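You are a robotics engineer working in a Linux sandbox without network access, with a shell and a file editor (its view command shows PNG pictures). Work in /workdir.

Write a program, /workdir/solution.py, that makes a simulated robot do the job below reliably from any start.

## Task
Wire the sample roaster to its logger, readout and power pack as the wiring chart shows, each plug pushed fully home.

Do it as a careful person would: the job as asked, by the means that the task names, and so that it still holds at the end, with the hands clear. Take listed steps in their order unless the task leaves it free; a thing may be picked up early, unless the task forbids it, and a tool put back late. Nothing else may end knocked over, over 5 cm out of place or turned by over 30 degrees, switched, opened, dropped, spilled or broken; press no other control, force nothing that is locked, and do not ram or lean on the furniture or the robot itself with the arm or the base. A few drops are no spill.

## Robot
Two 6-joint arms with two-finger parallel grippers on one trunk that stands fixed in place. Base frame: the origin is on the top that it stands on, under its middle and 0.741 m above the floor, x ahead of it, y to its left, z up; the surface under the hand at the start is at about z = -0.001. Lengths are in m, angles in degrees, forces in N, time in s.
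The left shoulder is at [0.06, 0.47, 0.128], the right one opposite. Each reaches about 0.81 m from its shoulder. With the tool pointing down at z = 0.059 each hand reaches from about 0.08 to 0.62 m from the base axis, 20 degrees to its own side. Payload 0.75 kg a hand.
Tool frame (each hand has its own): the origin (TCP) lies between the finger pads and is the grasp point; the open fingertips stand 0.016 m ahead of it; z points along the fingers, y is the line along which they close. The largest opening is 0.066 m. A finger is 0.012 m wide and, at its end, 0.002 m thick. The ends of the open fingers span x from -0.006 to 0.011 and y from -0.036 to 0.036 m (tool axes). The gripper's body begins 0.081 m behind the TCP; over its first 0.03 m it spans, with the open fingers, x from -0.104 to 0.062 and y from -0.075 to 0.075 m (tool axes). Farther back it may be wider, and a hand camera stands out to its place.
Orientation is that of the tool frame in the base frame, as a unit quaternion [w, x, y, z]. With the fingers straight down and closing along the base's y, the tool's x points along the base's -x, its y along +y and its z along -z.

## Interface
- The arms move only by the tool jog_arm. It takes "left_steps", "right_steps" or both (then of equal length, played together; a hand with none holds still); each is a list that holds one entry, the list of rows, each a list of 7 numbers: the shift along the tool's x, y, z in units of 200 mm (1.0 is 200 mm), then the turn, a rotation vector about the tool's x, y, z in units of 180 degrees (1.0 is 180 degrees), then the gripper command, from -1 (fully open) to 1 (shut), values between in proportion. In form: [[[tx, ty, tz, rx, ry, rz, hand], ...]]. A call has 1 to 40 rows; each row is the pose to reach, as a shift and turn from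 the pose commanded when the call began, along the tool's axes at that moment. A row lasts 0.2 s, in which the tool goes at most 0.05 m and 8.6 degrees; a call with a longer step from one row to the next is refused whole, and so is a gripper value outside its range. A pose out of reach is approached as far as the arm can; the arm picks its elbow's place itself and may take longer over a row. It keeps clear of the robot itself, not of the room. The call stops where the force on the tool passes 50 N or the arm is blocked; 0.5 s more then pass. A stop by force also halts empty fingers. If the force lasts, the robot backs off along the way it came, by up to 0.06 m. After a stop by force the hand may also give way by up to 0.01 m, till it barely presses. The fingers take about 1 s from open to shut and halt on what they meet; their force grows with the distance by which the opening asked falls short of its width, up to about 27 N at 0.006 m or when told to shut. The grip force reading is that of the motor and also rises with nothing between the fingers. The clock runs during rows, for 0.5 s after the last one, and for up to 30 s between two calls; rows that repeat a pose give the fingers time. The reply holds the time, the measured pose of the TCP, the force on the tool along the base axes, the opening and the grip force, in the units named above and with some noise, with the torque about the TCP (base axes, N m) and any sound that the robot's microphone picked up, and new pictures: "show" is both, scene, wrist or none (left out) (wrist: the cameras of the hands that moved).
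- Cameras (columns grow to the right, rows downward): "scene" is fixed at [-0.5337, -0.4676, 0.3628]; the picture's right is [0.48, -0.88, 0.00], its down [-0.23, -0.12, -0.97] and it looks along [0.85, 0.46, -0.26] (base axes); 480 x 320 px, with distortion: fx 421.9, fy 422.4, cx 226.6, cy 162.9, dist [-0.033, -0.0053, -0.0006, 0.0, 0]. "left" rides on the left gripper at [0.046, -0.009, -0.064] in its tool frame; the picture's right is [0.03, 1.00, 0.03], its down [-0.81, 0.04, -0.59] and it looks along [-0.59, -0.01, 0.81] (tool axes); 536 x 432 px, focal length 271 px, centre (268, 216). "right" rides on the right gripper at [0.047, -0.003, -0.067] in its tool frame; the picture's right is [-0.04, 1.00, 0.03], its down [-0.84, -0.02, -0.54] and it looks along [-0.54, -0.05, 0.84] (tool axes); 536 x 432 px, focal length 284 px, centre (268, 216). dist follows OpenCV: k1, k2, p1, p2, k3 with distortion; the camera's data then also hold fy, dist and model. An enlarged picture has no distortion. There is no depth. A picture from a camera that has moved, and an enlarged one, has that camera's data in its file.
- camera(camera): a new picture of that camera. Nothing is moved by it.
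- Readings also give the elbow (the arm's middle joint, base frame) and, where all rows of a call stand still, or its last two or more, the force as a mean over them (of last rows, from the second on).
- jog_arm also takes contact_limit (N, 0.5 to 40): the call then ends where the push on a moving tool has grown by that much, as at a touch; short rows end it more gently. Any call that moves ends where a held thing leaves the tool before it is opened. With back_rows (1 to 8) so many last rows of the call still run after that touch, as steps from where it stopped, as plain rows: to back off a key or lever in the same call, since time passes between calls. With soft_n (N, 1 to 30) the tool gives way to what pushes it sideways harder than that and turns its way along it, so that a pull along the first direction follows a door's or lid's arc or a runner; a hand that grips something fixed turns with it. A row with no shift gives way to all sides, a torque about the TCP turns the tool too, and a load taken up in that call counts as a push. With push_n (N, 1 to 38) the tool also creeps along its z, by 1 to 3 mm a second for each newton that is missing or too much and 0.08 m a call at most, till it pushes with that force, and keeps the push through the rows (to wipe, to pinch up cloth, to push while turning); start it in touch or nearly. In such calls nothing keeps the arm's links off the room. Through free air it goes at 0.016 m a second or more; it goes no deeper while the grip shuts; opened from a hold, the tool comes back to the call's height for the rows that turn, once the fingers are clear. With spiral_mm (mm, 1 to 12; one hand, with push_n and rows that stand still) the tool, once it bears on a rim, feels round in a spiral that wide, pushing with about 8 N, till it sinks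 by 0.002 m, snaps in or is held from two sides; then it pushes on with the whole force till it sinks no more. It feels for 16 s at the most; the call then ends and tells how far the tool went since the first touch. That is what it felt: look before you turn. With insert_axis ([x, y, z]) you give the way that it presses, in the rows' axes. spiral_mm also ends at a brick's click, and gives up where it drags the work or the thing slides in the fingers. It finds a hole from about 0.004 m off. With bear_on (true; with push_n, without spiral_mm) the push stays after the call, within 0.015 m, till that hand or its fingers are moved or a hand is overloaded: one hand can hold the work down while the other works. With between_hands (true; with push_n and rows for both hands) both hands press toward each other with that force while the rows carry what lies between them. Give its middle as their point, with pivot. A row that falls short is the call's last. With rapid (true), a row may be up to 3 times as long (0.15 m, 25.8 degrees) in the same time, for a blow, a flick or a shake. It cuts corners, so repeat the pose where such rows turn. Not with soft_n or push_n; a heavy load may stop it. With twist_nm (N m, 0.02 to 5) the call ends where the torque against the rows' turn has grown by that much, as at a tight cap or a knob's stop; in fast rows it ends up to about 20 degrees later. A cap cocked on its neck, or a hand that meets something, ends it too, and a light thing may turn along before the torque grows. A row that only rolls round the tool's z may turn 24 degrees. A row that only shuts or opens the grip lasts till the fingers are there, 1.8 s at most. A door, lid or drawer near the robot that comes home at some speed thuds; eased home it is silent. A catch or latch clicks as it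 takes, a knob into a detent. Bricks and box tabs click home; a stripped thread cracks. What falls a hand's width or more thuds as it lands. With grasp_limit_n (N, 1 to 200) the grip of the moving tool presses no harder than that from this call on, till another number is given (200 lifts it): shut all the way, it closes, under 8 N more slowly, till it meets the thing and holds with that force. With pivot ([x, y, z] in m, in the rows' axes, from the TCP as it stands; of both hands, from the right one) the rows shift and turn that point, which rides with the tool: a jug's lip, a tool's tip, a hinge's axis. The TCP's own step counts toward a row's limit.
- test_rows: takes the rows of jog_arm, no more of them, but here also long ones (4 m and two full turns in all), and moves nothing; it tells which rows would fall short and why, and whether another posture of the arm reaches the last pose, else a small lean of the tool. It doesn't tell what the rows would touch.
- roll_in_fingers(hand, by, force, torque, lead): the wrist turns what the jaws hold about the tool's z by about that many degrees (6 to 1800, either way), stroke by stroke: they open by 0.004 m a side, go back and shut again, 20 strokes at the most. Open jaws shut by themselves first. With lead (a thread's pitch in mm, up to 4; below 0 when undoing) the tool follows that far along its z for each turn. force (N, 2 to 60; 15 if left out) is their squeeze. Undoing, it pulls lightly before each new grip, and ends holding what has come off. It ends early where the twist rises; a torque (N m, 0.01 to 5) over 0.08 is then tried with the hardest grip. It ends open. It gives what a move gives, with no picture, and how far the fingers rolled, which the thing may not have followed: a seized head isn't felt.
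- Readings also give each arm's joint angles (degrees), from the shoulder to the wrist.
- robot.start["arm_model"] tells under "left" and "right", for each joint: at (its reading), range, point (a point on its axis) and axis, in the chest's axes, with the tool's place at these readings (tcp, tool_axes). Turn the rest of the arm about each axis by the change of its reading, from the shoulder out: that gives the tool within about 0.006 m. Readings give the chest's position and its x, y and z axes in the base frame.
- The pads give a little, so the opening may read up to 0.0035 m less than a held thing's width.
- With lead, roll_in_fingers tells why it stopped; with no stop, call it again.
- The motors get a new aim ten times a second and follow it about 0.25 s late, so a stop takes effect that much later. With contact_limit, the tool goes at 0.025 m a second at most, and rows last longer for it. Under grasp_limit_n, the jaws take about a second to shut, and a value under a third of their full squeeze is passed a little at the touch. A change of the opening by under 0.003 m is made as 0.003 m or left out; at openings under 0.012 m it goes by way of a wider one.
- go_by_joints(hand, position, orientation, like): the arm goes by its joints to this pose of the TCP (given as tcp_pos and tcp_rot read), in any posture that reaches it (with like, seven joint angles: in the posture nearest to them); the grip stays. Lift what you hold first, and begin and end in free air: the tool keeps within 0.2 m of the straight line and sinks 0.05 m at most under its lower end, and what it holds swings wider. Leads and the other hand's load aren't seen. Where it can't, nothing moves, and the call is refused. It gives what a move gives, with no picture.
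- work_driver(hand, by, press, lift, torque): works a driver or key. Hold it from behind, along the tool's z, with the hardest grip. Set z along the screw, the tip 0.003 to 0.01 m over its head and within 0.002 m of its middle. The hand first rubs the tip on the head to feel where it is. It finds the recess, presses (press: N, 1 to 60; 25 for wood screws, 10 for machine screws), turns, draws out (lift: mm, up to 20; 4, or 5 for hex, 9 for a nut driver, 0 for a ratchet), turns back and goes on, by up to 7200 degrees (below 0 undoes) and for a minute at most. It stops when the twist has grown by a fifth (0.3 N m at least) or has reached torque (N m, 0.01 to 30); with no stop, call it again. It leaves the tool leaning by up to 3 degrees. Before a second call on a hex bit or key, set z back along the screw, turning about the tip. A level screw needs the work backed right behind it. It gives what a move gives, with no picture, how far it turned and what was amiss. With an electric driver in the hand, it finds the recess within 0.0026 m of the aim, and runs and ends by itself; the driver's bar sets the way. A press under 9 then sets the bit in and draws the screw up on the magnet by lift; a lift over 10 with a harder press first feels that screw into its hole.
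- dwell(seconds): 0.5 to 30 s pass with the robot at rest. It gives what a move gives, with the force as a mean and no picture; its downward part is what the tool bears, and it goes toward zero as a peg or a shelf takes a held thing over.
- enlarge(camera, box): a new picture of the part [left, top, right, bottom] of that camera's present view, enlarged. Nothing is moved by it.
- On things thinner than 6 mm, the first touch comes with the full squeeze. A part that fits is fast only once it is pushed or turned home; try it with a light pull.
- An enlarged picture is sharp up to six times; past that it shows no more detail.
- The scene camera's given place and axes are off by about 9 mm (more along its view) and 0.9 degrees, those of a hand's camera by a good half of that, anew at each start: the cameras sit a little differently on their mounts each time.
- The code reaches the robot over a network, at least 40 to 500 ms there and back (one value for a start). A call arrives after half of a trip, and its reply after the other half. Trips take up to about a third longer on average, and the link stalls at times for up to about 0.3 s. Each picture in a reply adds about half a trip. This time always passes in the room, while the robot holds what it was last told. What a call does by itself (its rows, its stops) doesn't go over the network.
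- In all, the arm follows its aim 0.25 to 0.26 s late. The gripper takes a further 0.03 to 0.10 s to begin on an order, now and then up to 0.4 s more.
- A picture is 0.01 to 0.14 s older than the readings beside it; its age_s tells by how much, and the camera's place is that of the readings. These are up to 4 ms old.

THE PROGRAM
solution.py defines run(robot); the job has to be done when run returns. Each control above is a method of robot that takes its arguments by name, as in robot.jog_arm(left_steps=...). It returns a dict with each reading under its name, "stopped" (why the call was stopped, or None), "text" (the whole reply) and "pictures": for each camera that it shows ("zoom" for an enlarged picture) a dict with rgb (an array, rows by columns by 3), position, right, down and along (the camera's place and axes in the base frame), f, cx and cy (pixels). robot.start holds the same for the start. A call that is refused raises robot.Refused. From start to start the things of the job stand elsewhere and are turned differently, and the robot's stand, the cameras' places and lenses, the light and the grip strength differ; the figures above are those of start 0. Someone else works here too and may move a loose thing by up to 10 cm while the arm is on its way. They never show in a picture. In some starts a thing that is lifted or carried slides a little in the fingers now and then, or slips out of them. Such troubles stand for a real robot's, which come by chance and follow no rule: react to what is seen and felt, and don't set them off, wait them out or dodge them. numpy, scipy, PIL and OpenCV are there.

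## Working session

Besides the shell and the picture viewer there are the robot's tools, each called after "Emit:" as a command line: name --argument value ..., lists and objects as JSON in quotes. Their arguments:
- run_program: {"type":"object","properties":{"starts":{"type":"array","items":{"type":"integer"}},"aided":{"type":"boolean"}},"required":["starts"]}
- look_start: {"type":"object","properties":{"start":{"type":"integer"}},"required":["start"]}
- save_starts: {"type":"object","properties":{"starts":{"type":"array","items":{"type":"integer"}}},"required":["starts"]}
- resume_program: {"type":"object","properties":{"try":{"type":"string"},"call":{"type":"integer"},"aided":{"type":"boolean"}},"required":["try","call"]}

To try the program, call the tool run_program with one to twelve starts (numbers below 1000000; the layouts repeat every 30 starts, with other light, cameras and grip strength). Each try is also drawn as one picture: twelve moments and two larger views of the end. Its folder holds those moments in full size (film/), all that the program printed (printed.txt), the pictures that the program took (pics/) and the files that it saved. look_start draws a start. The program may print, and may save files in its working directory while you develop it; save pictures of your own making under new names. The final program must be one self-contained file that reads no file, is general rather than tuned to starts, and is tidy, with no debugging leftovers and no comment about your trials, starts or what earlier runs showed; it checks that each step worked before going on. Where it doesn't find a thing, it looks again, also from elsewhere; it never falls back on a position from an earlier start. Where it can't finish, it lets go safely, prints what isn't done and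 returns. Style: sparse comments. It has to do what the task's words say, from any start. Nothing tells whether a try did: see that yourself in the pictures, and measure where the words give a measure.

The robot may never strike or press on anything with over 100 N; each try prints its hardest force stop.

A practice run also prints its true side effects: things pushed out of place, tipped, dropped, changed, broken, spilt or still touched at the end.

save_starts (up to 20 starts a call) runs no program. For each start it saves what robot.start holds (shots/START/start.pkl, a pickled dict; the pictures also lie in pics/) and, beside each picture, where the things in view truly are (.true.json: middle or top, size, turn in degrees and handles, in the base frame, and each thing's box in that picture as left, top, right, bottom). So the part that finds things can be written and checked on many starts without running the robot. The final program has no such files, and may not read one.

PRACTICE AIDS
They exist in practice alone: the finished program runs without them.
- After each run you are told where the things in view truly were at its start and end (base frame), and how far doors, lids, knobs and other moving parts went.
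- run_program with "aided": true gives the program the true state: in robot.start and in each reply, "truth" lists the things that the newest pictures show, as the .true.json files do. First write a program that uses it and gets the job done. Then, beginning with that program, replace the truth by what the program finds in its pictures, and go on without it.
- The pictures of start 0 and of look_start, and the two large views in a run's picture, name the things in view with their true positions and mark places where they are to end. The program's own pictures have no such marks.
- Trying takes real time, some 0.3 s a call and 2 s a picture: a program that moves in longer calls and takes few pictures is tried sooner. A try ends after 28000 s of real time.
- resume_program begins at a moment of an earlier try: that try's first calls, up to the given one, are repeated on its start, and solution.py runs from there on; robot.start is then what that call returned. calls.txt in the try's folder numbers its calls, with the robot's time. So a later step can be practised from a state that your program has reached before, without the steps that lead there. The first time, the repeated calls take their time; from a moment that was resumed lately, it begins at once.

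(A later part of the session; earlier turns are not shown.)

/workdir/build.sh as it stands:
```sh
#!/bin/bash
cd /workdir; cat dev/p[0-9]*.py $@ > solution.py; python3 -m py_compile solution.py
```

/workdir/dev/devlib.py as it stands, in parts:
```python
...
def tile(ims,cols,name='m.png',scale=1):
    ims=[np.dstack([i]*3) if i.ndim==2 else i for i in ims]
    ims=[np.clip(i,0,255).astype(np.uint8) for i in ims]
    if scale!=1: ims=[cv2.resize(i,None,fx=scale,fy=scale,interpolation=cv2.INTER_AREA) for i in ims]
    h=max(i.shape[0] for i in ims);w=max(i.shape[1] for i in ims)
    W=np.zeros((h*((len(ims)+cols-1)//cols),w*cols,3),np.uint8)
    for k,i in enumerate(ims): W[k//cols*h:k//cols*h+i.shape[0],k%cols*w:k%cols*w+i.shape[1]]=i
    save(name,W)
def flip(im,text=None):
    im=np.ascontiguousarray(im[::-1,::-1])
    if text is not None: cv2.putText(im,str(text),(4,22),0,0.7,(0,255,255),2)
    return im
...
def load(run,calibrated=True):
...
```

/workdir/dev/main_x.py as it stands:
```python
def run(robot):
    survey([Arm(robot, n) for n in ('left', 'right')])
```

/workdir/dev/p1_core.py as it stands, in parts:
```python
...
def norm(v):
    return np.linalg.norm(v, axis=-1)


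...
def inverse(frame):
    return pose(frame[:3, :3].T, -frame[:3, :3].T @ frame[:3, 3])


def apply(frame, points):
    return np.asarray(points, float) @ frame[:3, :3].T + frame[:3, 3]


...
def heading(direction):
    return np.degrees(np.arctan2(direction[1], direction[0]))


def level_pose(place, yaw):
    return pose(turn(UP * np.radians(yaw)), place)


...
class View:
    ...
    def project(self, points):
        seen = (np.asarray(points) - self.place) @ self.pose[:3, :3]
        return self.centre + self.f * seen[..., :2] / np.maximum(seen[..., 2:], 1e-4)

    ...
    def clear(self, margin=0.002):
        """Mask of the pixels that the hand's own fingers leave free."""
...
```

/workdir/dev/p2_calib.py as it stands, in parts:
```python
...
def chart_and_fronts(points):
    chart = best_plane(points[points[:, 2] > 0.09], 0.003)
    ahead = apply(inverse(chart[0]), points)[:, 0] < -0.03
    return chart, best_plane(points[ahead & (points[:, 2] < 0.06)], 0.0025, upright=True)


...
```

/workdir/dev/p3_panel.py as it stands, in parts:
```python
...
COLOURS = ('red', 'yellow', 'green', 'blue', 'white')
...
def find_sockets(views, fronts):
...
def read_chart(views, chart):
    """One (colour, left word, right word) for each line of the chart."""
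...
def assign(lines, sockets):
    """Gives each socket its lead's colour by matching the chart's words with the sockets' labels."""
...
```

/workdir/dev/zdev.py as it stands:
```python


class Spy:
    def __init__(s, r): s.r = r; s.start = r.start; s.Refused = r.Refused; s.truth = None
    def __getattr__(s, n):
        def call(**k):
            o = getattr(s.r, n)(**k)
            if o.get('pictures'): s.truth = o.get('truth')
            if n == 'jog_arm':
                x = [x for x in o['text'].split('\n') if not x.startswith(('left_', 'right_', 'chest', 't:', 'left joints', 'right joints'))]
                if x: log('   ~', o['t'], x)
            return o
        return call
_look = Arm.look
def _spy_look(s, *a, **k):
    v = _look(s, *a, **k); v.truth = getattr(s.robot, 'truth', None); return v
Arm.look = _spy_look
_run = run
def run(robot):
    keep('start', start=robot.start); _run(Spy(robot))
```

Emit:
run_program --starts '[120,121,122,123,124,125,126,127,128,129,130,131]' --aided true

```text
start 120: the program ran to its end; ended at 93 s after 81 calls; force stops 0; side effects: none; picture: runs/013_start120/film.png
truly, at the start (base frame, m): red lead middle [0.219, -0.026, 0.001]; red plug middle [0.307, 0.184, 0.005], turned -6.0 degrees; red plug middle [0.16, -0.24, 0.005], turned 179.0 degrees; yellow lead middle [0.156, -0.105, 0.003]; yellow plug middle [0.13, -0.332, 0.005], turned 172.0 degrees; green lead middle [0.282, -0.069, 0.003]; green plug middle [0.375, 0.089, 0.005], turned -51.0 degrees; green plug middle [0.306, -0.235, 0.005], turned -140.0 degrees; blue lead middle [0.245, -0.198, 0.001]; blue plug middle [0.257, -0.045, 0.005], turned -20.0 degrees; blue plug middle [0.201, -0.357, 0.005], turned 147.0 degrees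; white lead middle [0.148, -0.127, 0.003]; white plug middle [0.227, 0.05, 0.005], turned -46.0 degrees; white plug middle [0.087, -0.314, 0.005], turned 143.0 degrees; wiring chart middle [0.513, -0.207, 0.165], turned -105.0 degrees; tube cap middle [0.461, 0.39, 0.006], turned -107.0 degrees
truly, at the end (base frame, m): red lead middle [0.219, -0.026, 0.001]; red plug middle [0.307, 0.184, 0.005], turned -6.0 degrees; red plug middle [0.16, -0.24, 0.005], turned 179.0 degrees; yellow lead middle [0.156, -0.105, 0.003]; yellow plug middle [0.13, -0.332, 0.005], turned 172.0 degrees; green lead middle [0.282, -0.069, 0.003]; green plug middle [0.375, 0.089, 0.005], turned -51.0 degrees; green plug middle [0.306, -0.235, 0.005], turned -140.0 degrees; blue lead middle [0.245, -0.198, 0.001]; blue plug middle [0.257, -0.045, 0.005], turned -20.0 degrees; blue plug middle [0.201, -0.357, 0.005], turned 147.0 degrees; white lead middle [0.148, -0.127, 0.003]; white plug middle [0.227, 0.05, 0.005], turned -46.0 degrees; white plug middle [0.087, -0.314, 0.005], turned 143.0 degrees; tube cap middle [0.222, 0.425, 0.006], turned -73.0 degrees; tube cap middle [0.261, 0.509, 0.006], turned -66.0 degrees

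start 121: the program ran to its end; ended at 104 s after 81 calls; force stops 0; side effects: none; picture: runs/013_start121/film.png
truly, at the start (base frame, m): red lead middle [0.313, 0.047, 0.002]; red plug middle [0.313, 0.279, 0.004], turned 17.0 degrees; red plug middle [0.317, -0.186, 0.005], turned -175.0 degrees; yellow lead middle [0.289, -0.048, -0.001]; yellow plug middle [0.224, 0.177, 0.003], turned 16.0 degrees; yellow plug middle [0.353, -0.274, 0.003], turned -164.0 degrees; green lead middle [0.314, 0.106, -0.001]; green plug middle [0.375, 0.271, 0.003], turned -47.0 degrees; green plug middle [0.352, -0.077, 0.003], turned -156.0 degrees; blue lead middle [0.463, -0.114, -0.001]; blue plug middle [0.455, 0.056, 0.003], turned -7.0 degrees; blue plug middle [0.439, -0.274, 0.003], turned 147.0 degrees; white lead middle [0.258, -0.111, -0.001]; white plug middle [0.218, 0.088, 0.003], turned -2.0 degrees; white plug middle [0.299, -0.309, 0.003], turned -166.0 degrees; wiring chart middle [0.655, -0.066, 0.154], turned -85.0 degrees
truly, at the end (base frame, m): red lead middle [0.313, 0.047, 0.002]; red plug middle [0.313, 0.279, 0.004], turned 17.0 degrees; red plug middle [0.317, -0.186, 0.005], turned -175.0 degrees; yellow lead middle [0.289, -0.048, -0.001]; yellow plug middle [0.224, 0.177, 0.003], turned 16.0 degrees; yellow plug middle [0.353, -0.274, 0.003], turned -164.0 degrees; green lead middle [0.314, 0.106, -0.001]; green plug middle [0.352, -0.077, 0.003], turned -156.0 degrees; blue lead middle [0.463, -0.114, -0.001]; blue plug middle [0.439, -0.274, 0.003], turned 147.0 degrees; white lead middle [0.258, -0.111, -0.001]; white plug middle [0.218, 0.088, 0.003], turned -2.0 degrees; white plug middle [0.299, -0.309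, 0.003], turned -166.0 degrees; tube cap middle [0.306, 0.457, 0.004], turned -125.0 degrees; tube cap middle [0.213, 0.534, 0.004], turned -61.0 degrees; tube cap middle [0.388, 0.484, 0.004], turned -138.0 degrees

start 122: the program ran to its end; ended at 98 s after 81 calls; force stops 0; side effects: none; picture: runs/013_start122/film.png
truly, at the start (base frame, m): red lead middle [0.294, 0.051, -0.001]; red plug middle [0.282, 0.284, 0.002], turned 7.0 degrees; red plug middle [0.256, -0.156, 0.003], turned 130.0 degrees; yellow lead middle [0.173, -0.04, -0.001]; green lead middle [0.345, 0.01, -0.001]; green plug middle [0.356, 0.204, 0.002], turned -3.0 degrees; green plug middle [0.352, -0.184, 0.002], turned -172.0 degrees; blue lead middle [0.321, -0.128, -0.001]; blue plug middle [0.32, 0.042, 0.003], turned -7.0 degrees; blue plug middle [0.364, -0.293, 0.003], turned -156.0 degrees; white lead middle [0.338, -0.037, 0.0]; white plug middle [0.334, 0.152, 0.002], turned -3.0 degrees; white plug middle [0.379, -0.219, 0.002], turned 165.0 degrees; wiring chart middle [0.582, -0.11, 0.16], turned -92.0 degrees; tube cap middle [0.26, 0.382, 0.003], turned -57.0 degrees; tube cap middle [0.381, 0.417, 0.003], turned -48.0 degrees
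truly, at the end (base frame, m): red lead middle [0.294, 0.051, -0.001]; red plug middle [0.282, 0.284, 0.002], turned 7.0 degrees; red plug middle [0.256, -0.156, 0.003], turned 130.0 degrees; yellow lead middle [0.173, -0.04, -0.001]; yellow plug middle [0.16, 0.186, 0.002], turned 8.0 degrees; green lead middle [0.345, 0.01, -0.001]; green plug middle [0.356, 0.204, 0.002], turned -3.0 degrees; green plug middle [0.352, -0.184, 0.002], turned -172.0 degrees; blue lead middle [0.321, -0.128, -0.001]; blue plug middle [0.32, 0.042, 0.003], turned -7.0 degrees; blue plug middle [0.364, -0.293, 0.003], turned -156.0 degrees; white lead middle [0.338, -0.037, 0.0]; white plug middle [0.334, 0.152, 0.002], turned -3.0 degrees; white plug middle [0.379, -0.219, 0.002], turned 165.0 degrees; tube cap middle [0.26, 0.382, 0.003], turned -57.0 degrees; tube cap middle [0.204, 0.414, 0.003], turned -115.0 degrees

start 123: the program ran to its end; ended at 97 s after 81 calls; force stops 0; side effects: none; picture: runs/013_start123/film.png
truly, at the start (base frame, m): red lead middle [0.307, 0.14, -0.006]; red plug middle [0.323, -0.09, -0.003], turned 179.0 degrees; yellow lead middle [0.219, -0.141, -0.005]; yellow plug middle [0.248, 0.068, -0.002], turned 27.0 degrees; yellow plug middle [0.167, -0.351, -0.003], turned -153.0 degrees; green lead middle [0.374, 0.041, -0.004]; green plug middle [0.4, 0.229, -0.003], turned -16.0 degrees; green plug middle [0.413, -0.133, -0.001], turned -145.0 degrees; blue lead middle [0.387, -0.125, -0.005]; blue plug middle [0.356, 0.042, -0.002], turned 11.0 degrees; blue plug middle [0.363, -0.283, -0.003], turned 138.0 degrees; white lead middle [0.28, -0.078, -0.006]; white plug middle [0.283, 0.123, -0.003], turned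 -1.0 degrees; white plug middle [0.278, -0.279, -0.003], turned 179.0 degrees; wiring chart middle [0.627, -0.09, 0.149], turned -93.0 degrees; tube cap middle [0.435, 0.413, -0.001], turned -57.0 degrees
truly, at the end (base frame, m): red lead middle [0.307, 0.14, -0.006]; red plug middle [0.331, 0.368, -0.003], turned -17.0 degrees; red plug middle [0.323, -0.09, -0.003], turned 179.0 degrees; yellow lead middle [0.219, -0.141, -0.005]; yellow plug middle [0.248, 0.068, -0.002], turned 27.0 degrees; yellow plug middle [0.167, -0.351, -0.003], turned -153.0 degrees; green lead middle [0.374, 0.041, -0.004]; green plug middle [0.4, 0.229, -0.003], turned -16.0 degrees; green plug middle [0.413, -0.133, -0.001], turned -145.0 degrees; blue lead middle [0.387, -0.125, -0.005]; blue plug middle [0.356, 0.042, -0.002], turned 11.0 degrees; blue plug middle [0.363, -0.283, -0.003], turned 138.0 degrees; white lead middle [0.28, -0.078, -0.006]; white plug middle [0.283, 0.123, -0.003], turned -1.0 degrees; white plug middle [0.278, -0.279, -0.003], turned 179.0 degrees; tube cap middle [0.273, 0.399, -0.001], turned -146.0 degrees

start 124: the program ran to its end; ended at 107 s after 81 calls; force stops 0; side effects: none; picture: runs/013_start124/film.png
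truly, at the start (base frame, m): red lead middle [0.324, 0.035, -0.002]; red plug middle [0.414, 0.245, 0.001], turned -11.0 degrees; yellow lead middle [0.156, -0.027, -0.003]; yellow plug middle [0.285, 0.144, 0.001], turned -7.0 degrees; yellow plug middle [0.029, -0.183, 0.001], turned -165.0 degrees; green lead middle [0.315, -0.024, -0.002]; green plug middle [0.339, 0.167, 0.001], turned -7.0 degrees; green plug middle [0.285, -0.215, 0.001], turned 170.0 degrees; blue lead middle [0.224, -0.237, -0.001]; blue plug middle [0.252, -0.07, 0.006], turned -3.0 degrees; white lead middle [0.237, -0.109, -0.002]; white plug middle [0.245, 0.083, 0.001], turned 21.0 degrees; wiring chart middle [0.522, -0.255, 0.164], turned -102.0 degrees; tube cap middle [0.242, 0.298, 0.002], turned -149.0 degrees; tube cap middle [0.309, 0.342, 0.002], turned -101.0 degrees; tube cap middle [0.418, 0.341, 0.002], turned -150.0 degrees
truly, at the end (base frame, m): red lead middle [0.324, 0.035, -0.002]; red plug middle [0.414, 0.245, 0.001], turned -11.0 degrees; red plug middle [0.212, -0.165, 0.002], turned 154.0 degrees; yellow lead middle [0.156, -0.027, -0.003]; yellow plug middle [0.029, -0.183, 0.001], turned -165.0 degrees; green lead middle [0.315, -0.024, -0.002]; green plug middle [0.285, -0.215, 0.001], turned 170.0 degrees; blue lead middle [0.224, -0.237, -0.001]; blue plug middle [0.175, -0.4, 0.001], turned 168.0 degrees; white lead middle [0.237, -0.109, -0.002]; white plug middle [0.163, -0.275, 0.001], turned 115.0 degrees; tube cap middle [0.418, 0.341, 0.002], turned -150.0 degrees; tube cap middle [0.482, 0.397, 0.002], turned -58.0 degrees; wiring chart middle [0.522, -0.255, 0.164], turned -102.0 degrees

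start 125: the program ran to its end; ended at 102 s after 81 calls; force stops 0; side effects: none; picture: runs/013_start125/film.png
truly, at the start (base frame, m): red lead middle [0.286, 0.011, -0.004]; red plug middle [0.346, 0.228, -0.001], turned -47.0 degrees; red plug middle [0.26, -0.221, -0.001], turned 168.0 degrees; yellow lead middle [0.117, -0.141, -0.005]; yellow plug middle [0.209, 0.04, -0.001], turned -53.0 degrees; yellow plug middle [0.152, -0.358, -0.001], turned -170.0 degrees; green lead middle [0.391, -0.033, -0.004]; green plug middle [0.399, 0.135, -0.001], turned 40.0 degrees; green plug middle [0.355, -0.208, -0.001], turned -163.0 degrees; blue lead middle [0.315, -0.174, -0.005]; blue plug middle [0.35, -0.009, -0.001], turned 0.0 degrees; blue plug middle [0.301, -0.34, -0.001], turned -167.0 degrees; white lead middle [0.281, -0.127, -0.005]; white plug middle [0.312, 0.048, -0.001], turned 23.0 degrees; white plug middle [0.229, -0.295, -0.001], turned -163.0 degrees; wiring chart middle [0.574, -0.172, 0.143], turned -96.0 degrees
truly, at the end (base frame, m): red lead middle [0.286, 0.011, -0.004]; red plug middle [0.346, 0.228, -0.001], turned -47.0 degrees; red plug middle [0.26, -0.221, -0.001], turned 168.0 degrees; yellow lead middle [0.117, -0.141, -0.005]; yellow plug middle [0.209, 0.04, -0.001], turned -53.0 degrees; yellow plug middle [0.152, -0.358, -0.001], turned -170.0 degrees; green lead middle [0.391, -0.033, -0.004]; green plug middle [0.399, 0.135, -0.001], turned 40.0 degrees; green plug middle [0.355, -0.208, -0.001], turned -163.0 degrees; blue lead middle [0.315, -0.174, -0.005]; blue plug middle [0.35, -0.009, -0.001], turned 0.0 degrees; blue plug middle [0.301, -0.34, -0.001], turned -167.0 degrees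; white lead middle [0.281, -0.127, -0.005]; white plug middle [0.312, 0.048, -0.001], turned 23.0 degrees; white plug middle [0.229, -0.295, -0.001], turned -163.0 degrees; tube cap middle [0.255, 0.36, 0.0], turned -59.0 degrees

start 126: the program ran to its end; ended at 101 s after 81 calls; force stops 0; side effects: none; picture: runs/013_start126/film.png
truly, at the start (base frame, m): red lead middle [0.222, -0.007, -0.001]; red plug middle [0.287, 0.205, 0.003], turned -42.0 degrees; red plug middle [0.218, -0.236, 0.003], turned 169.0 degrees; yellow lead middle [0.15, -0.077, -0.001]; yellow plug middle [0.197, 0.151, 0.003], turned -12.0 degrees; yellow plug middle [0.103, -0.306, 0.003], turned 168.0 degrees; green lead middle [0.308, -0.022, -0.001]; green plug middle [0.406, 0.11, 0.003], turned -76.0 degrees; green plug middle [0.313, -0.208, 0.003], turned -172.0 degrees; blue lead middle [0.358, -0.134, -0.001]; blue plug middle [0.417, 0.025, 0.003], turned -20.0 degrees; blue plug middle [0.326, -0.299, 0.003], turned 177.0 degrees; white lead middle [0.165, -0.19, 0.0]; white plug middle [0.139, 0.008, 0.004], turned 17.0 degrees; white plug middle [0.171, -0.391, 0.003], turned -177.0 degrees; wiring chart middle [0.544, -0.243, 0.155], turned -101.0 degrees
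truly, at the end (base frame, m): red lead middle [0.222, -0.007, -0.001]; red plug middle [0.287, 0.205, 0.003], turned -42.0 degrees; red plug middle [0.218, -0.236, 0.003], turned 169.0 degrees; yellow lead middle [0.15, -0.077, -0.001]; yellow plug middle [0.197, 0.151, 0.003], turned -12.0 degrees; yellow plug middle [0.103, -0.306, 0.003], turned 168.0 degrees; green lead middle [0.308, -0.022, -0.001]; green plug middle [0.406, 0.11, 0.003], turned -76.0 degrees; green plug middle [0.313, -0.208, 0.003], turned -172.0 degrees; blue lead middle [0.358, -0.134, -0.001]; blue plug middle [0.417, 0.025, 0.003], turned -20.0 degrees; blue plug middle [0.326, -0.299, 0.003], turned 177.0 degrees; white lead middle [0.165, -0.19, 0.0]; white plug middle [0.139, 0.008, 0.004], turned 17.0 degrees; white plug middle [0.171, -0.391, 0.003], turned -177.0 degrees; tube cap middle [0.271, 0.404, 0.004], turned -56.0 degrees

start 127: the program ran to its end; ended at 146 s after 81 calls; force stops 0; side effects: none; picture: runs/013_start127/film.png
truly, at the start (base frame, m): red lead middle [0.309, 0.022, 0.001]; red plug middle [0.356, 0.245, 0.005], turned -30.0 degrees; red plug middle [0.263, -0.205, 0.005], turned 158.0 degrees; yellow lead middle [0.131, 0.106, 0.001]; yellow plug middle [0.25, 0.278, 0.005], turned -53.0 degrees; yellow plug middle [0.155, -0.105, 0.005], turned -157.0 degrees; green lead middle [0.301, -0.072, 0.005]; green plug middle [0.289, 0.121, 0.005], turned -171.0 degrees; green plug middle [0.278, -0.265, 0.005], turned -11.0 degrees; blue lead middle [0.33, -0.278, 0.001]; blue plug middle [0.357, -0.126, 0.005], turned -4.0 degrees; blue plug middle [0.283, -0.438, 0.005], turned 170.0 degrees; white lead middle [0.192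, -0.156, 0.001]; white plug middle [0.247, 0.032, 0.005], turned -9.0 degrees; white plug middle [0.229, -0.332, 0.005], turned -135.0 degrees; wiring chart middle [0.544, -0.207, 0.165], turned -104.0 degrees
truly, at the end (base frame, m): red lead middle [0.309, 0.022, 0.001]; red plug middle [0.356, 0.245, 0.005], turned -30.0 degrees; red plug middle [0.263, -0.205, 0.005], turned 158.0 degrees; yellow lead middle [0.131, 0.106, 0.001]; yellow plug middle [0.155, -0.105, 0.005], turned -157.0 degrees; green lead middle [0.301, -0.072, 0.005]; green plug middle [0.289, 0.121, 0.005], turned -171.0 degrees; green plug middle [0.278, -0.265, 0.005], turned -11.0 degrees; blue lead middle [0.33, -0.278, 0.001]; blue plug middle [0.357, -0.126, 0.005], turned -4.0 degrees; blue plug middle [0.283, -0.438, 0.005], turned 170.0 degrees; white lead middle [0.192, -0.156, 0.001]; white plug middle [0.247, 0.032, 0.005], turned -9.0 degrees; white plug middle [0.229, -0.332, 0.005], turned -135.0 degrees; tube cap middle [0.253, 0.407, 0.006], turned -89.0 degrees; tube cap middle [0.275, 0.469, 0.006], turned -117.0 degrees

start 128: the program ran to its end; ended at 99 s after 81 calls; force stops 0; side effects: none; picture: runs/013_start128/film.png
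truly, at the start (base frame, m): red lead middle [0.345, 0.034, 0.001]; red plug middle [0.348, 0.254, 0.005], turned -17.0 degrees; red plug middle [0.344, -0.182, 0.005], turned 146.0 degrees; yellow lead middle [0.237, -0.003, 0.001]; yellow plug middle [0.276, 0.224, 0.005], turned -22.0 degrees; yellow plug middle [0.159, -0.212, 0.005], turned 146.0 degrees; green lead middle [0.447, 0.04, 0.001]; green plug middle [0.406, 0.21, 0.005], turned 54.0 degrees; green plug middle [0.432, -0.152, 0.005], turned 180.0 degrees; blue lead middle [0.404, -0.177, 0.001]; blue plug middle [0.399, -0.008, 0.005], turned 1.0 degrees; blue plug middle [0.343, -0.322, 0.005], turned 130.0 degrees; white lead middle [0.275, -0.112, 0.001]; white plug middle [0.269, 0.084, 0.005], turned 5.0 degrees; white plug middle [0.216, -0.297, 0.005], turned 155.0 degrees; tube cap middle [0.262, 0.327, 0.006], turned -64.0 degrees
truly, at the end (base frame, m): red lead middle [0.345, 0.034, 0.001]; red plug middle [0.348, 0.254, 0.005], turned -17.0 degrees; red plug middle [0.344, -0.182, 0.005], turned 146.0 degrees; yellow lead middle [0.237, -0.003, 0.001]; yellow plug middle [0.159, -0.212, 0.005], turned 146.0 degrees; green lead middle [0.447, 0.04, 0.001]; green plug middle [0.406, 0.21, 0.005], turned 54.0 degrees; green plug middle [0.432, -0.152, 0.005], turned 180.0 degrees; blue lead middle [0.404, -0.177, 0.001]; blue plug middle [0.399, -0.008, 0.005], turned 1.0 degrees; blue plug middle [0.343, -0.322, 0.005], turned 130.0 degrees; white lead middle [0.275, -0.112, 0.001]; white plug middle [0.269, 0.084, 0.005], turned 5.0 degrees; white plug middle [0.216, -0.297, 0.005], turned 155.0 degrees; tube cap middle [0.354, 0.357, 0.006], turned -79.0 degrees; tube cap middle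 [0.419, 0.353, 0.006], turned -62.0 degrees

start 129: the program ran to its end; ended at 102 s after 81 calls; force stops 0; side effects: none; picture: runs/013_start129/film.png
truly, at the start (base frame, m): red lead middle [0.322, 0.071, -0.004]; red plug middle [0.397, 0.288, 0.0], turned -28.0 degrees; red plug middle [0.242, -0.148, 0.0], turned 158.0 degrees; yellow lead middle [0.21, -0.056, -0.004]; yellow plug middle [0.241, 0.159, 0.0], turned 19.0 degrees; yellow plug middle [0.132, -0.272, 0.0], turned 164.0 degrees; green lead middle [0.34, -0.127, -0.003]; green plug middle [0.388, 0.055, 0.0], turned 7.0 degrees; green plug middle [0.297, -0.316, 0.001], turned 172.0 degrees; blue lead middle [0.312, -0.231, -0.004]; blue plug middle [0.303, -0.062, 0.0], turned 1.0 degrees; blue plug middle [0.33, -0.396, 0.0], turned 176.0 degrees; white lead middle [0.192, -0.085, -0.003]; white plug middle [0.18, 0.108, 0.0], turned -18.0 degrees; white plug middle [0.203, -0.279, 0.0], turned 164.0 degrees; wiring chart middle [0.546, -0.144, 0.16], turned -99.0 degrees
truly, at the end (base frame, m): red lead middle [0.322, 0.071, -0.004]; red plug middle [0.397, 0.288, 0.0], turned -28.0 degrees; red plug middle [0.242, -0.148, 0.0], turned 158.0 degrees; yellow lead middle [0.21, -0.056, -0.004]; yellow plug middle [0.241, 0.159, 0.0], turned 19.0 degrees; yellow plug middle [0.132, -0.272, 0.0], turned 164.0 degrees; green lead middle [0.34, -0.127, -0.003]; green plug middle [0.388, 0.055, 0.0], turned 7.0 degrees; green plug middle [0.297, -0.316, 0.001], turned 172.0 degrees; blue lead middle [0.312, -0.231, -0.004]; blue plug middle [0.303, -0.062, 0.0], turned 1.0 degrees; blue plug middle [0.33, -0.396, 0.0], turned 176.0 degrees; white lead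 middle [0.192, -0.085, -0.003]; white plug middle [0.18, 0.108, 0.0], turned -18.0 degrees; white plug middle [0.203, -0.279, 0.0], turned 164.0 degrees; tube cap middle [0.222, 0.38, 0.001], turned -129.0 degrees

start 130: the program ran to its end; ended at 107 s after 81 calls; force stops 0; side effects: none; picture: runs/013_start130/film.png
truly, at the start (base frame, m): red lead middle [0.368, -0.127, -0.001]; red plug middle [0.335, 0.091, 0.003], turned -12.0 degrees; red plug middle [0.397, -0.347, 0.003], turned -140.0 degrees; yellow lead middle [0.185, -0.081, -0.001]; yellow plug middle [0.207, 0.114, 0.003], turned 46.0 degrees; yellow plug middle [0.101, -0.288, 0.003], turned 175.0 degrees; green lead middle [0.407, -0.058, -0.001]; green plug middle [0.411, 0.124, 0.003], turned -25.0 degrees; green plug middle [0.409, -0.245, 0.003], turned 162.0 degrees; blue lead middle [0.326, -0.197, -0.001]; blue plug middle [0.351, -0.03, 0.003], turned -10.0 degrees; blue plug middle [0.322, -0.359, 0.003], turned -162.0 degrees; white lead middle [0.268, -0.012, -0.001]; white plug middle [0.348, 0.167, 0.003], turned -40.0 degrees; white plug middle [0.269, -0.204, 0.003], turned -155.0 degrees; wiring chart middle [0.614, -0.183, 0.148], turned -99.0 degrees
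truly, at the end (base frame, m): red lead middle [0.368, -0.127, -0.001]; red plug middle [0.335, 0.091, 0.003], turned -12.0 degrees; red plug middle [0.397, -0.347, 0.003], turned -140.0 degrees; yellow lead middle [0.185, -0.081, -0.001]; yellow plug middle [0.207, 0.114, 0.003], turned 46.0 degrees; yellow plug middle [0.101, -0.288, 0.003], turned 175.0 degrees; green lead middle [0.407, -0.058, -0.001]; green plug middle [0.411, 0.124, 0.003], turned -25.0 degrees; green plug middle [0.409, -0.245, 0.003], turned 162.0 degrees; blue lead middle [0.326, -0.197, -0.001]; blue plug middle [0.351, -0.03, 0.003], turned -10.0 degrees; blue plug middle [0.322, -0.359, 0.003], turned -162.0 degrees; white lead middle [0.268, -0.012, -0.001]; white plug middle [0.348, 0.167, 0.003], turned -40.0 degrees; white plug middle [0.269, -0.204, 0.003], turned -155.0 degrees; tube cap middle [0.269, 0.448, 0.004], turned -123.0 degrees

start 131: the program ran to its end; ended at 103 s after 81 calls; force stops 0; side effects: none; picture: runs/013_start131/film.png
truly, at the start (base frame, m): red lead middle [0.251, -0.041, -0.005]; red plug middle [0.351, 0.13, -0.002], turned -72.0 degrees; red plug middle [0.267, -0.267, -0.002], turned -172.0 degrees; yellow lead middle [0.267, -0.16, -0.006]; green lead middle [0.35, -0.11, -0.005]; green plug middle [0.294, -0.295, -0.002], turned 161.0 degrees; blue lead middle [0.331, -0.203, -0.005]; blue plug middle [0.399, -0.046, -0.002], turned -30.0 degrees; blue plug middle [0.268, -0.359, -0.002], turned 131.0 degrees; white lead middle [0.207, -0.142, -0.006]; white plug middle [0.193, 0.056, -0.002], turned 3.0 degrees; tube cap middle [0.349, 0.415, -0.001], turned -133.0 degrees; tube cap middle [0.391, 0.352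, -0.001], turned -139.0 degrees; tube cap middle [0.265, 0.475, -0.001], turned -87.0 degrees; dust cover middle [0.416, 0.635, 0.023], turned -104.0 degrees; lot block middle [0.341, 0.618, 0.014], turned -101.0 degrees
truly, at the end (base frame, m): red lead middle [0.251, -0.041, -0.005]; red plug middle [0.267, -0.267, -0.002], turned -172.0 degrees; yellow lead middle [0.267, -0.16, -0.006]; yellow plug middle [0.334, 0.065, -0.002], turned -17.0 degrees; yellow plug middle [0.199, -0.383, -0.002], turned 163.0 degrees; green lead middle [0.35, -0.11, -0.005]; green plug middle [0.379, 0.08, -0.002], turned 1.0 degrees; green plug middle [0.294, -0.295, -0.002], turned 161.0 degrees; blue lead middle [0.331, -0.203, -0.005]; blue plug middle [0.399, -0.046, -0.002], turned -30.0 degrees; blue plug middle [0.268, -0.359, -0.002], turned 131.0 degrees; white lead middle [0.207, -0.142, -0.006]; white plug middle [0.183, -0.337, -0.002], turned 169.0 degrees; wiring chart middle [0.546, -0.299, 0.143], turned -103.0 degrees; tube cap middle [0.525, 0.325, -0.001], turned -63.0 degrees
```

```bash
cd /workdir
cat > tmp/t3.py <<'E'
exec(open('/workdir/dev/devlib.py').read())
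for run in sorted(glob.glob(sys.argv[1])):
    arms,R=load(run); D={t:(v,d) for t,v,d in R}
    P=D['cal'][1]['points']
    (c,cp),(f,fp)=chart_and_fronts(P)
    t=time.time()
    S=find_sockets(D['near'][0],f)
    loc=apply(inverse(f),[s.place for s in S])
    B=P[(apply(inverse(f),P)[:,0]<-0.01)&(P[:,2]<0.02)]
    tz=[t['foot_top_z'][0] for t in D['start'][1]['start']['truth'] if 'foot_top_z' in t]
    print(run,len(S),''.join(s.kind[0] for s in S),'bench pts',len(B),np.percentile(B[:,2],[10,30,50])*1000 if len(B) else '', np.median(tz))
    print('  x',(loc[:,0]*1000).round(1),'y',((loc[:,1]-loc[3,1])*1000).round(0),'z',(loc[:,2]*1000).round(1))
    L=read_chart(D['reading'][0]+D['far'][0],c)
    try: print('  ',''.join(s.colour[0] for s in assign(L,S)), round(time.time()-t,1))
    except Trouble as e: print('  ',e,[l[0] for l in L])
E
python3 tmp/t3.py 'runs/013*'
```

```text
runs/013_start120 10 jjjjjjubub bench pts 5 [-2.7937  0.3225  2.5958] -0.001
  x [-0.2 -0.   0.3 -2.  -1.5 -1.5 -1.3 -0.9  0.   1. ] y [ 223.  171.  119.    0.  -42.  -84. -125. -167. -294. -423.] z [28.8 29.  29.1 29.3 29.3 29.5 29.6 29.7 30.  30.2]
assign [0.91 0.99 0.97 0.97 0.93 0.98 0.98 0.99 0.99 0.97] [0 4 1 5 2 3 8 6 7 9]
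   ryggrybwbw 2.3
runs/013_start121 10 jjjjjjubub bench pts 23 [-2.5043  0.5919  2.7776] -0.003
  x [-0.1  0.  -0.1 -1.1 -0.9 -0.9 -1.3 -1.1 -0.1 -0.1] y [ 223.  169.  115.    0.  -43.  -86. -129. -172. -296. -426.] z [29.8 29.8 30.1 30.  30.  30.  30.3 30.2 29.8 30.1]
assign [0.98 0.99 0.98 0.99 0.99 0.99 0.98 0.98 0.97 0.99] [0 4 1 5 2 3 8 6 9 7]
   ryggrybwbw 2.2
runs/013_start122 10 jjjjjjubub bench pts 24 [-1.2089  1.7673  2.6761] -0.004
  x [-0.6  0.   0.2 -1.3 -1.2 -0.8 -0.6 -0.3 -0.  -0.1] y [ 222.  169.  115.    0.  -43.  -86. -129. -172. -296. -426.] z [30.  29.8 29.9 30.1 30.1 30.1 30.1 30.1 30.5 30.7]
assign [0.89 0.99 0.97 0.99 0.95 0.98 0.99 0.99 0.99 0.99] [0 4 1 5 2 3 8 6 7 9]
   ryggrybwbw 2.2
runs/013_start123 10 jjjjjjubub bench pts 22 [-4.6008 -3.4327 -2.0148] -0.009
  x [-0.6  0.   0.5 -2.8 -2.6 -1.9 -1.5 -0.9  0.5  1.8] y [ 225.  174.  123.    0.  -41.  -82. -122. -163. -292. -422.] z [23.6 23.6 23.7 23.6 23.7 23.6 23.7 23.7 23.8 23.9]
assign [0.95 0.98 0.98 0.98 0.96 0.98 0.99 0.98 0.98 0.99] [0 4 1 5 2 3 8 6 7 9]
   ryggrybwbw 2.3
runs/013_start124 10 jjjjjjubub bench pts 6 [-6.7666 -5.7278 -4.7571] -0.005
  x [-0.6 -0.3  0.3 -1.9 -1.6 -1.5 -1.2 -0.8  0.2  1.7] y [ 224.  172.  120.    0.  -42.  -83. -125. -167. -293. -424.] z [24.9 25.2 25.4 25.9 26.1 26.4 26.6 26.8 27.4 27.9]
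assign [0.96 0.99 0.99 0.88 0.97 0.92 0.96 0.99 0.99 0.96] [0 4 1 5 2 3 8 6 7 9]
   ryggrybwbw 2.2
runs/013_start125 10 jjjjjjubub bench pts 5 [-7.1028 -4.6371 -3.6859] -0.007
  x [-0.4 -0.2  0.2 -0.8 -1.1 -0.8 -0.6 -0.3  0.3  0.6] y [ 223.  169.  114.    0.  -43.  -87. -130. -173. -297. -426.] z [24.4 24.6 24.6 25.4 25.9 26.  26.1 26.1 26.5 27.1]
assign [0.97 0.99 0.98 0.99 0.98 0.99 0.98 0.98 0.99 0.98] [0 4 1 5 2 3 6 8 7 9]
   ryggrybwbw 2.2
runs/013_start126 10 jjjjjjubub bench pts 9 [-2.3249 -1.0561  1.8813] -0.003
  x [-0.4  0.1  0.6 -2.8 -2.5 -1.9 -1.5 -1.2  0.   1.3] y [ 225.  173.  122.    0.  -41.  -82. -123. -164. -292. -422.] z [31.1 31.1 31.1 31.3 31.3 31.2 31.2 31.3 31.2 31. ]
assign [0.97 0.99 0.97 0.97 0.98 0.99 0.96 0.99 0.95 0.99] [0 4 1 5 2 3 8 6 9 7]
   ryggrybwbw 2.3
runs/013_start127 10 jjjjjjubub bench pts 8 [-2.1621 -0.232   0.5898] -0.002
  x [-0.3 -0.2 -0.1 -0.9 -0.7 -0.6 -0.7 -0.6 -0.4 -0.2] y [ 222.  168.  114.    0.  -43.  -87. -130. -173. -297. -427.] z [31.  31.  31.1 31.4 31.4 31.5 31.6 31.7 31.8 31.9]
assign [0.94 0.99 0.96 0.99 0.97 0.99 1.   0.96 0.99 0.98] [0 4 1 5 2 3 6 8 7 9]
   ryggrybwbw 2.2
runs/013_start128 10 jjjjjjubub bench pts 13 [-1.8431  2.3948  5.3626] -0.001
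  x [-0.6 -0.2  0.  -1.9 -1.6 -1.8 -1.5 -0.7 -0.2  1.1] y [ 223.  171.  118.    0.  -42.  -84. -127. -169. -294. -425.] z [34.2 34.1 33.9 33.4 33.3 33.4 33.2 32.8 32.7 32.2]
assign [0.93 1.   0.94 0.99 0.96 0.99 0.99 0.94 0.99 0.96] [0 4 1 5 2 3 6 8 7 9]
   ryggrybwbw 2.2
runs/013_start129 10 jjjjjjubub bench pts 9 [-4.4479 -0.2385  0.3157] -0.006
  x [-0.4 -0.2 -0.3 -1.9 -1.4 -1.1 -1.  -0.8 -0.2  0.6] y [ 223.  171.  118.    0.  -42.  -84. -126. -169. -294. -424.] z [25.3 25.4 25.6 25.4 25.3 25.3 25.4 25.4 25.7 25.9]
assign [0.9  0.99 0.95 0.99 0.91 0.99 0.98 0.94 0.96 0.93] [0 4 1 5 2 3 6 8 7 9]
   ryggrybwbw 2.3
runs/013_start130 10 jjjjjjubub bench pts 24 [-4.3865 -1.0962  0.8849] -0.004
  x [-0.3 -0.1  0.4 -1.9 -1.5 -1.5 -1.1 -0.8  0.2  0.6] y [ 224.  171.  118.    0.  -42.  -84. -126. -168. -294. -424.] z [26.6 26.7 26.6 26.8 26.7 26.9 26.8 26.7 26.5 26.3]
assign [0.95 0.99 0.95 0.99 0.99 0.99 0.98 0.99 0.99 0.99] [0 4 1 5 2 3 8 6 7 9]
   ryggrybwbw 2.2
runs/013_start131 10 jjjjjjubub bench pts 9 [-7.714  -3.7658 -1.1357] -0.008
  x [-0.6 -0.2  0.1 -1.7 -1.1 -1.1 -0.9 -0.8  0.1  0.8] y [ 224.  171.  118.    0.  -42.  -84. -126. -168. -294. -424.] z [21.5 21.9 22.2 22.7 22.6 22.9 23.1 23.3 23.7 24.1]
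assign [0.91 0.94 0.98 0.33 0.97 0.98 0.97 0.96 0.98 1.  ] [0 4 1 5 2 3 6 8 9 7]
   the chart and the labels do not match ['red', 'yellow', 'green', 'blue', 'white']
```

```bash
cd /workdir && cat > tmp/t.py <<'E'
exec(open('/workdir/dev/devlib.py').read())
arms,R=load(131); D={t:(v,d) for t,v,d in R}
(c,cp),(f,fp)=chart_and_fronts(D['cal'][1]['points'])
S=find_sockets(D['near'][0],f);L=read_chart(D['reading'][0]+D['far'][0],c)
w=lambda x:cv2.resize(128+x.reshape(24,72)*2500,None,fx=2,fy=2)
A=np.vstack([w(s.word) for s in S]);B=np.vstack([w(x) for l in L for x in l[1:]])
tile([read_chart.sheet[0][100:,100:-100]*255,np.hstack([A,B])],2,scale=.7)
E
python3 tmp/t.py
```

```text
(no output)
```

View /workdir/tmp/m.png

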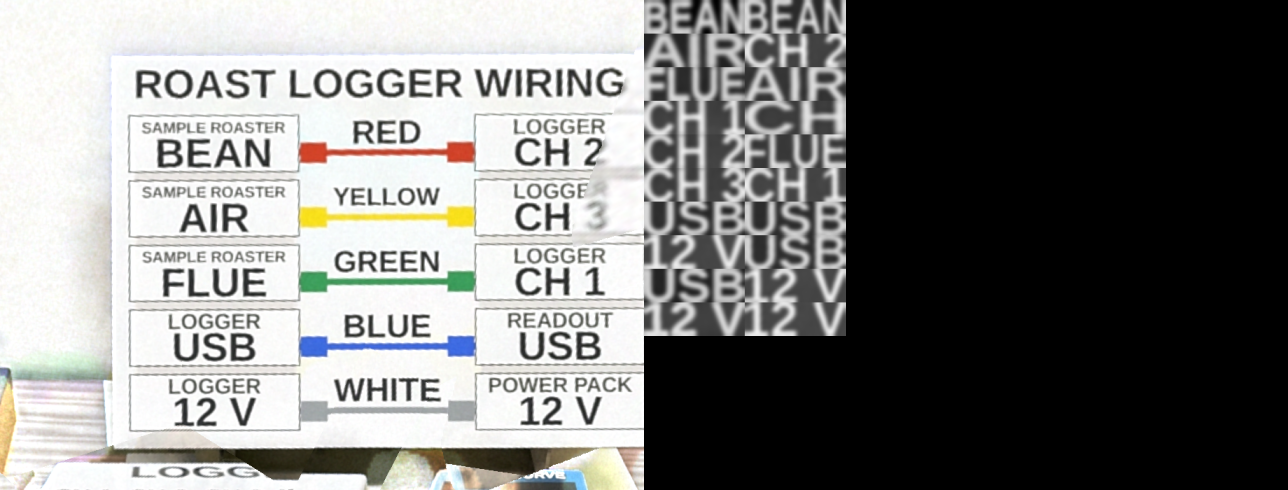

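```bash
cd /workdir && cat > tmp/t.py <<'E'
exec(open('/workdir/dev/devlib.py').read())
ims=[]
for run in sorted(glob.glob('runs/013*')):
    arms,R=load(run); D={t:(v,d) for t,v,d in R}
    (c,cp),(f,fp)=chart_and_fronts(D['cal'][1]['points'])
    V=D['far'][0]+D['above'][0]+D['near'][0]
    T={(t['name'],tuple(t['centre'])):t for v in V for t in v.truth}
    ch=[t for t in T.values() if t['name']=='wiring chart'][0]
    out=[]
    for t in T.values():
        if 'plug' in t['name']:
            fr=level_pose(t['centre'],t['yaw']+90); d=-apply(inverse(f),t['centre'])[0]
            if d<0.06: out.append((t['name'][:-5],round(d*1000),round((t['yaw']+90-heading(f[:3,0])+180)%360-180)))
            if d<0.03:
                best=None
                for v in V:
                    p=v.project(t['centre'])
                    if 50<p[0]<v.rgb.shape[1]-50 and 30<p[1]<v.rgb.shape[0]-30 and v.clear(0.006)[int(p[1]),int(p[0])]:
                        a=v.place-t['centre'];s=a[2]/norm(a)**2.3
                        if best is None or s>best[0]: best=s,v,p
                if best: ims.append(flip(cv2.resize(cv2.getRectSubPix(best[1].rgb,(200,130),tuple(best[2])),None,fx=2,fy=2),run[-3:]))
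    print(run[-3:],apply(inverse(f),ch['centre'])[0].round(3),out,sorted({t['name'] for t in T.values()}-{c+x for c in COLOURS for x in(' lead',' plug')}) if run[-1]=='0' else '')
tile(ims,4)
E
python3 tmp/t.py
```

```text
120 0.174 [('green', 39, 55), ('green', 18, -34)] ['tube cap', 'wiring chart']
121 0.178 [('blue', 13, 79), ('blue', 52, -127)] 
122 0.178 [('green', 48, -79), ('blue', 31, -63), ('white', 20, -102)] 
123 0.167 [('green', 44, -52)] 
124 0.167 [('red', 43, 91)] 
125 0.162 [('green', 47, -62)] 
126 0.17 [('green', 32, 25), ('blue', 5, 81), ('blue', 33, -82)] 
127 0.171 [('blue', 30, 100), ('blue', 26, -86)] Traceback (most recent call last):
  File "/workdir/tmp/t.py", line 8, in <module>
    ch=[t for t in T.values() if t['name']=='wiring chart'][0]
       ~~~~~~~~~~~~~~~~~~~~~~~~~~~~~~~~~~~~~~~~~~~~~~~~~~~~^^^
IndexError: list index out of range
```

View /workdir/tmp/m.png

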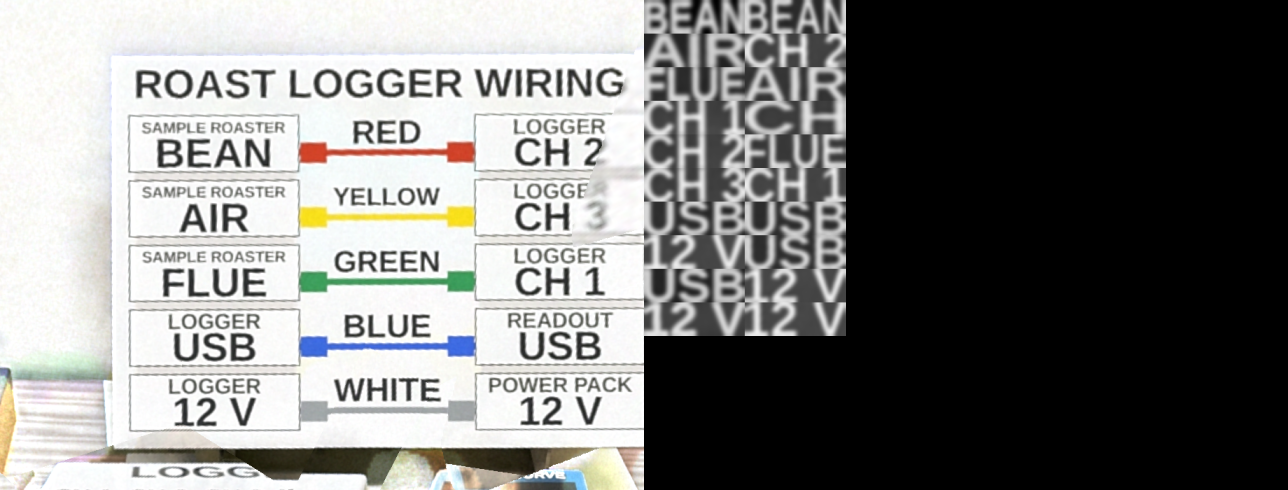

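```bash
cd /workdir && sed -i "/ch=\[t for/d; s/apply(inverse(f),ch\['centre'\])\[0\].round(3),//" tmp/t.py && python3 tmp/t.py | tail -4
```

```text
128 [('green', 54, -90)] 
129 [('green', 35, 106), ('blue', 25, -85)] 
130 [('red', 16, -40), ('green', 21, -98)] ['tube cap', 'wiring chart']
131 [('blue', 21, 74)] 
```

View /workdir/tmp/m.png

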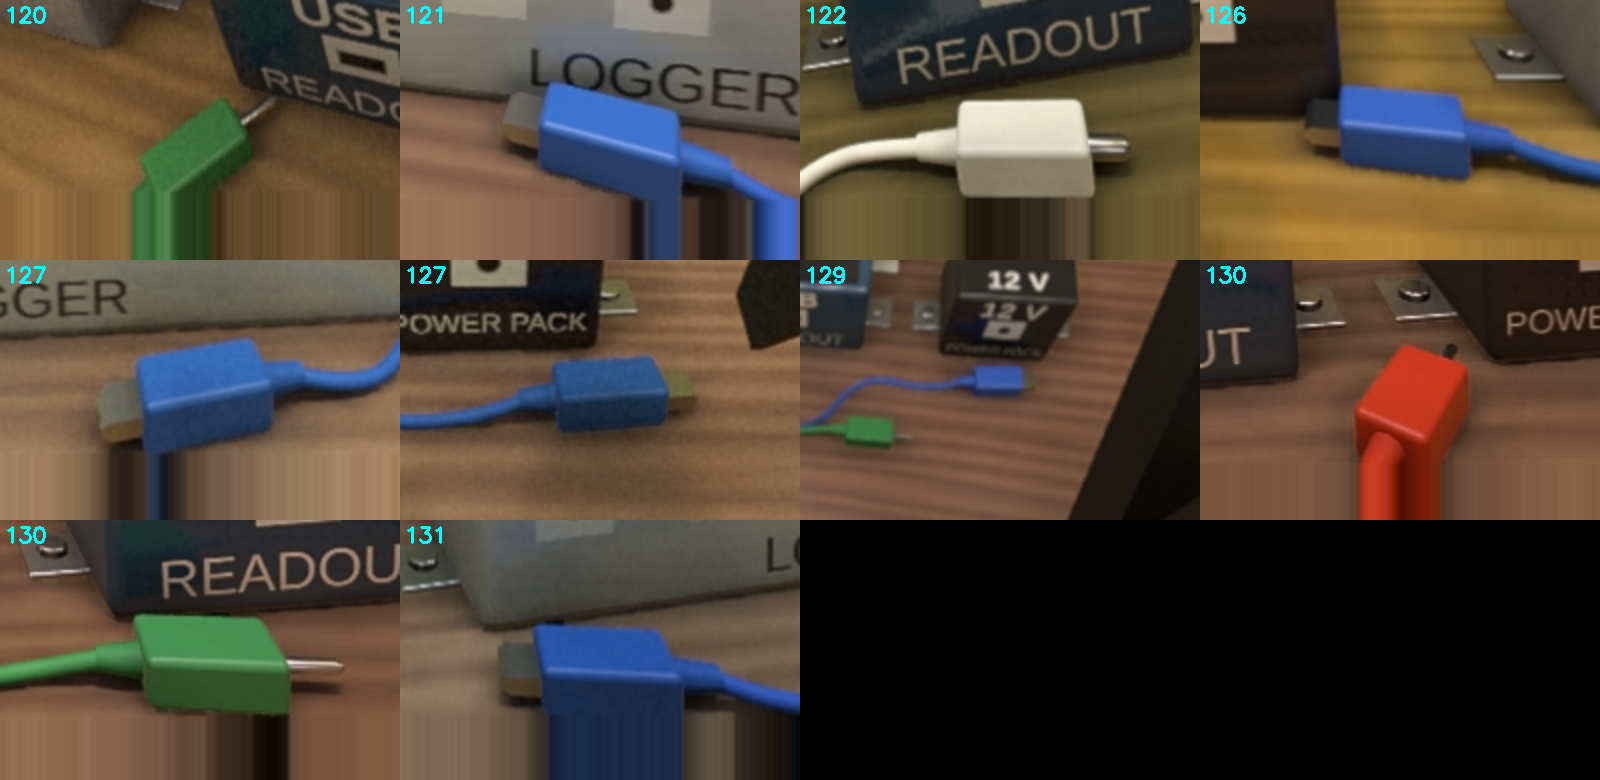

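```bash
cd /workdir && cat > tmp/t.py <<'E'
exec(open('/workdir/dev/devlib.py').read())
ims=[];A=[]
for run in sorted(glob.glob('runs/013*')):
    arms,R=load(run); D={t:(v,d) for t,v,d in R}
    P=D['cal'][1]['points'];(c,cp),(f,fp)=chart_and_fronts(P)
    S=find_sockets(D['near'][0],f)
    Q=apply(inverse(S[1].frame),P)+[0,0,.0315]; A+=list(Q[(abs(Q[:,1])<.1)&(Q[:,2]>.068)&(Q[:,0]<.08)])
    if run[-3:] in('124','128'):
        def line(v,im,pts,col=(0,255,255)): cv2.polylines(im,[v.project(pts).astype(np.int32)],False,col,1,cv2.LINE_AA)
        a=np.linspace(0,6.3,40);ring=np.c_[np.cos(a),np.sin(a),0*a]
        for v in [D['above'][0][2],D['above'][0][6],D['near'][0][0],D['near'][0][-1]]:
            im=np.clip(255*(v.rgb/255.)**.6,0,255).astype(np.uint8)
            if v in D['above'][0]:
                for r,z in((.1,.0),(.07,.08)): line(v,im,ring*r+[.06,.47*v.arm.side,z])
            else:
                line(v,im,apply(S[1].frame,[[0,.1,.0365],[0,-.25,.0365]]));line(v,im,apply(S[1].frame,[[0,.1,-.0315],[0,-.25,-.0315]]))
                line(v,im,apply(S[1].frame,[[0.02,.065,.03],[0.02,.065,.27],[.02,-.065,.27],[.02,-.065,.03]]),(255,0,255))
            ims.append(flip(im))
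A=np.array(A)*1000;print(A[np.argsort(A[:,0])][::max(1,len(A)//24)].round(0).T)
tile(ims,4,scale=.75)
E
python3 tmp/t.py
```

```text
[[ 61.  62.  65.  66.  66.  70.  70.]
 [  4.  17.  12.  17.  17. -37. -37.]
 [131. 138. 132. 141. 141.  93.  93.]]
```

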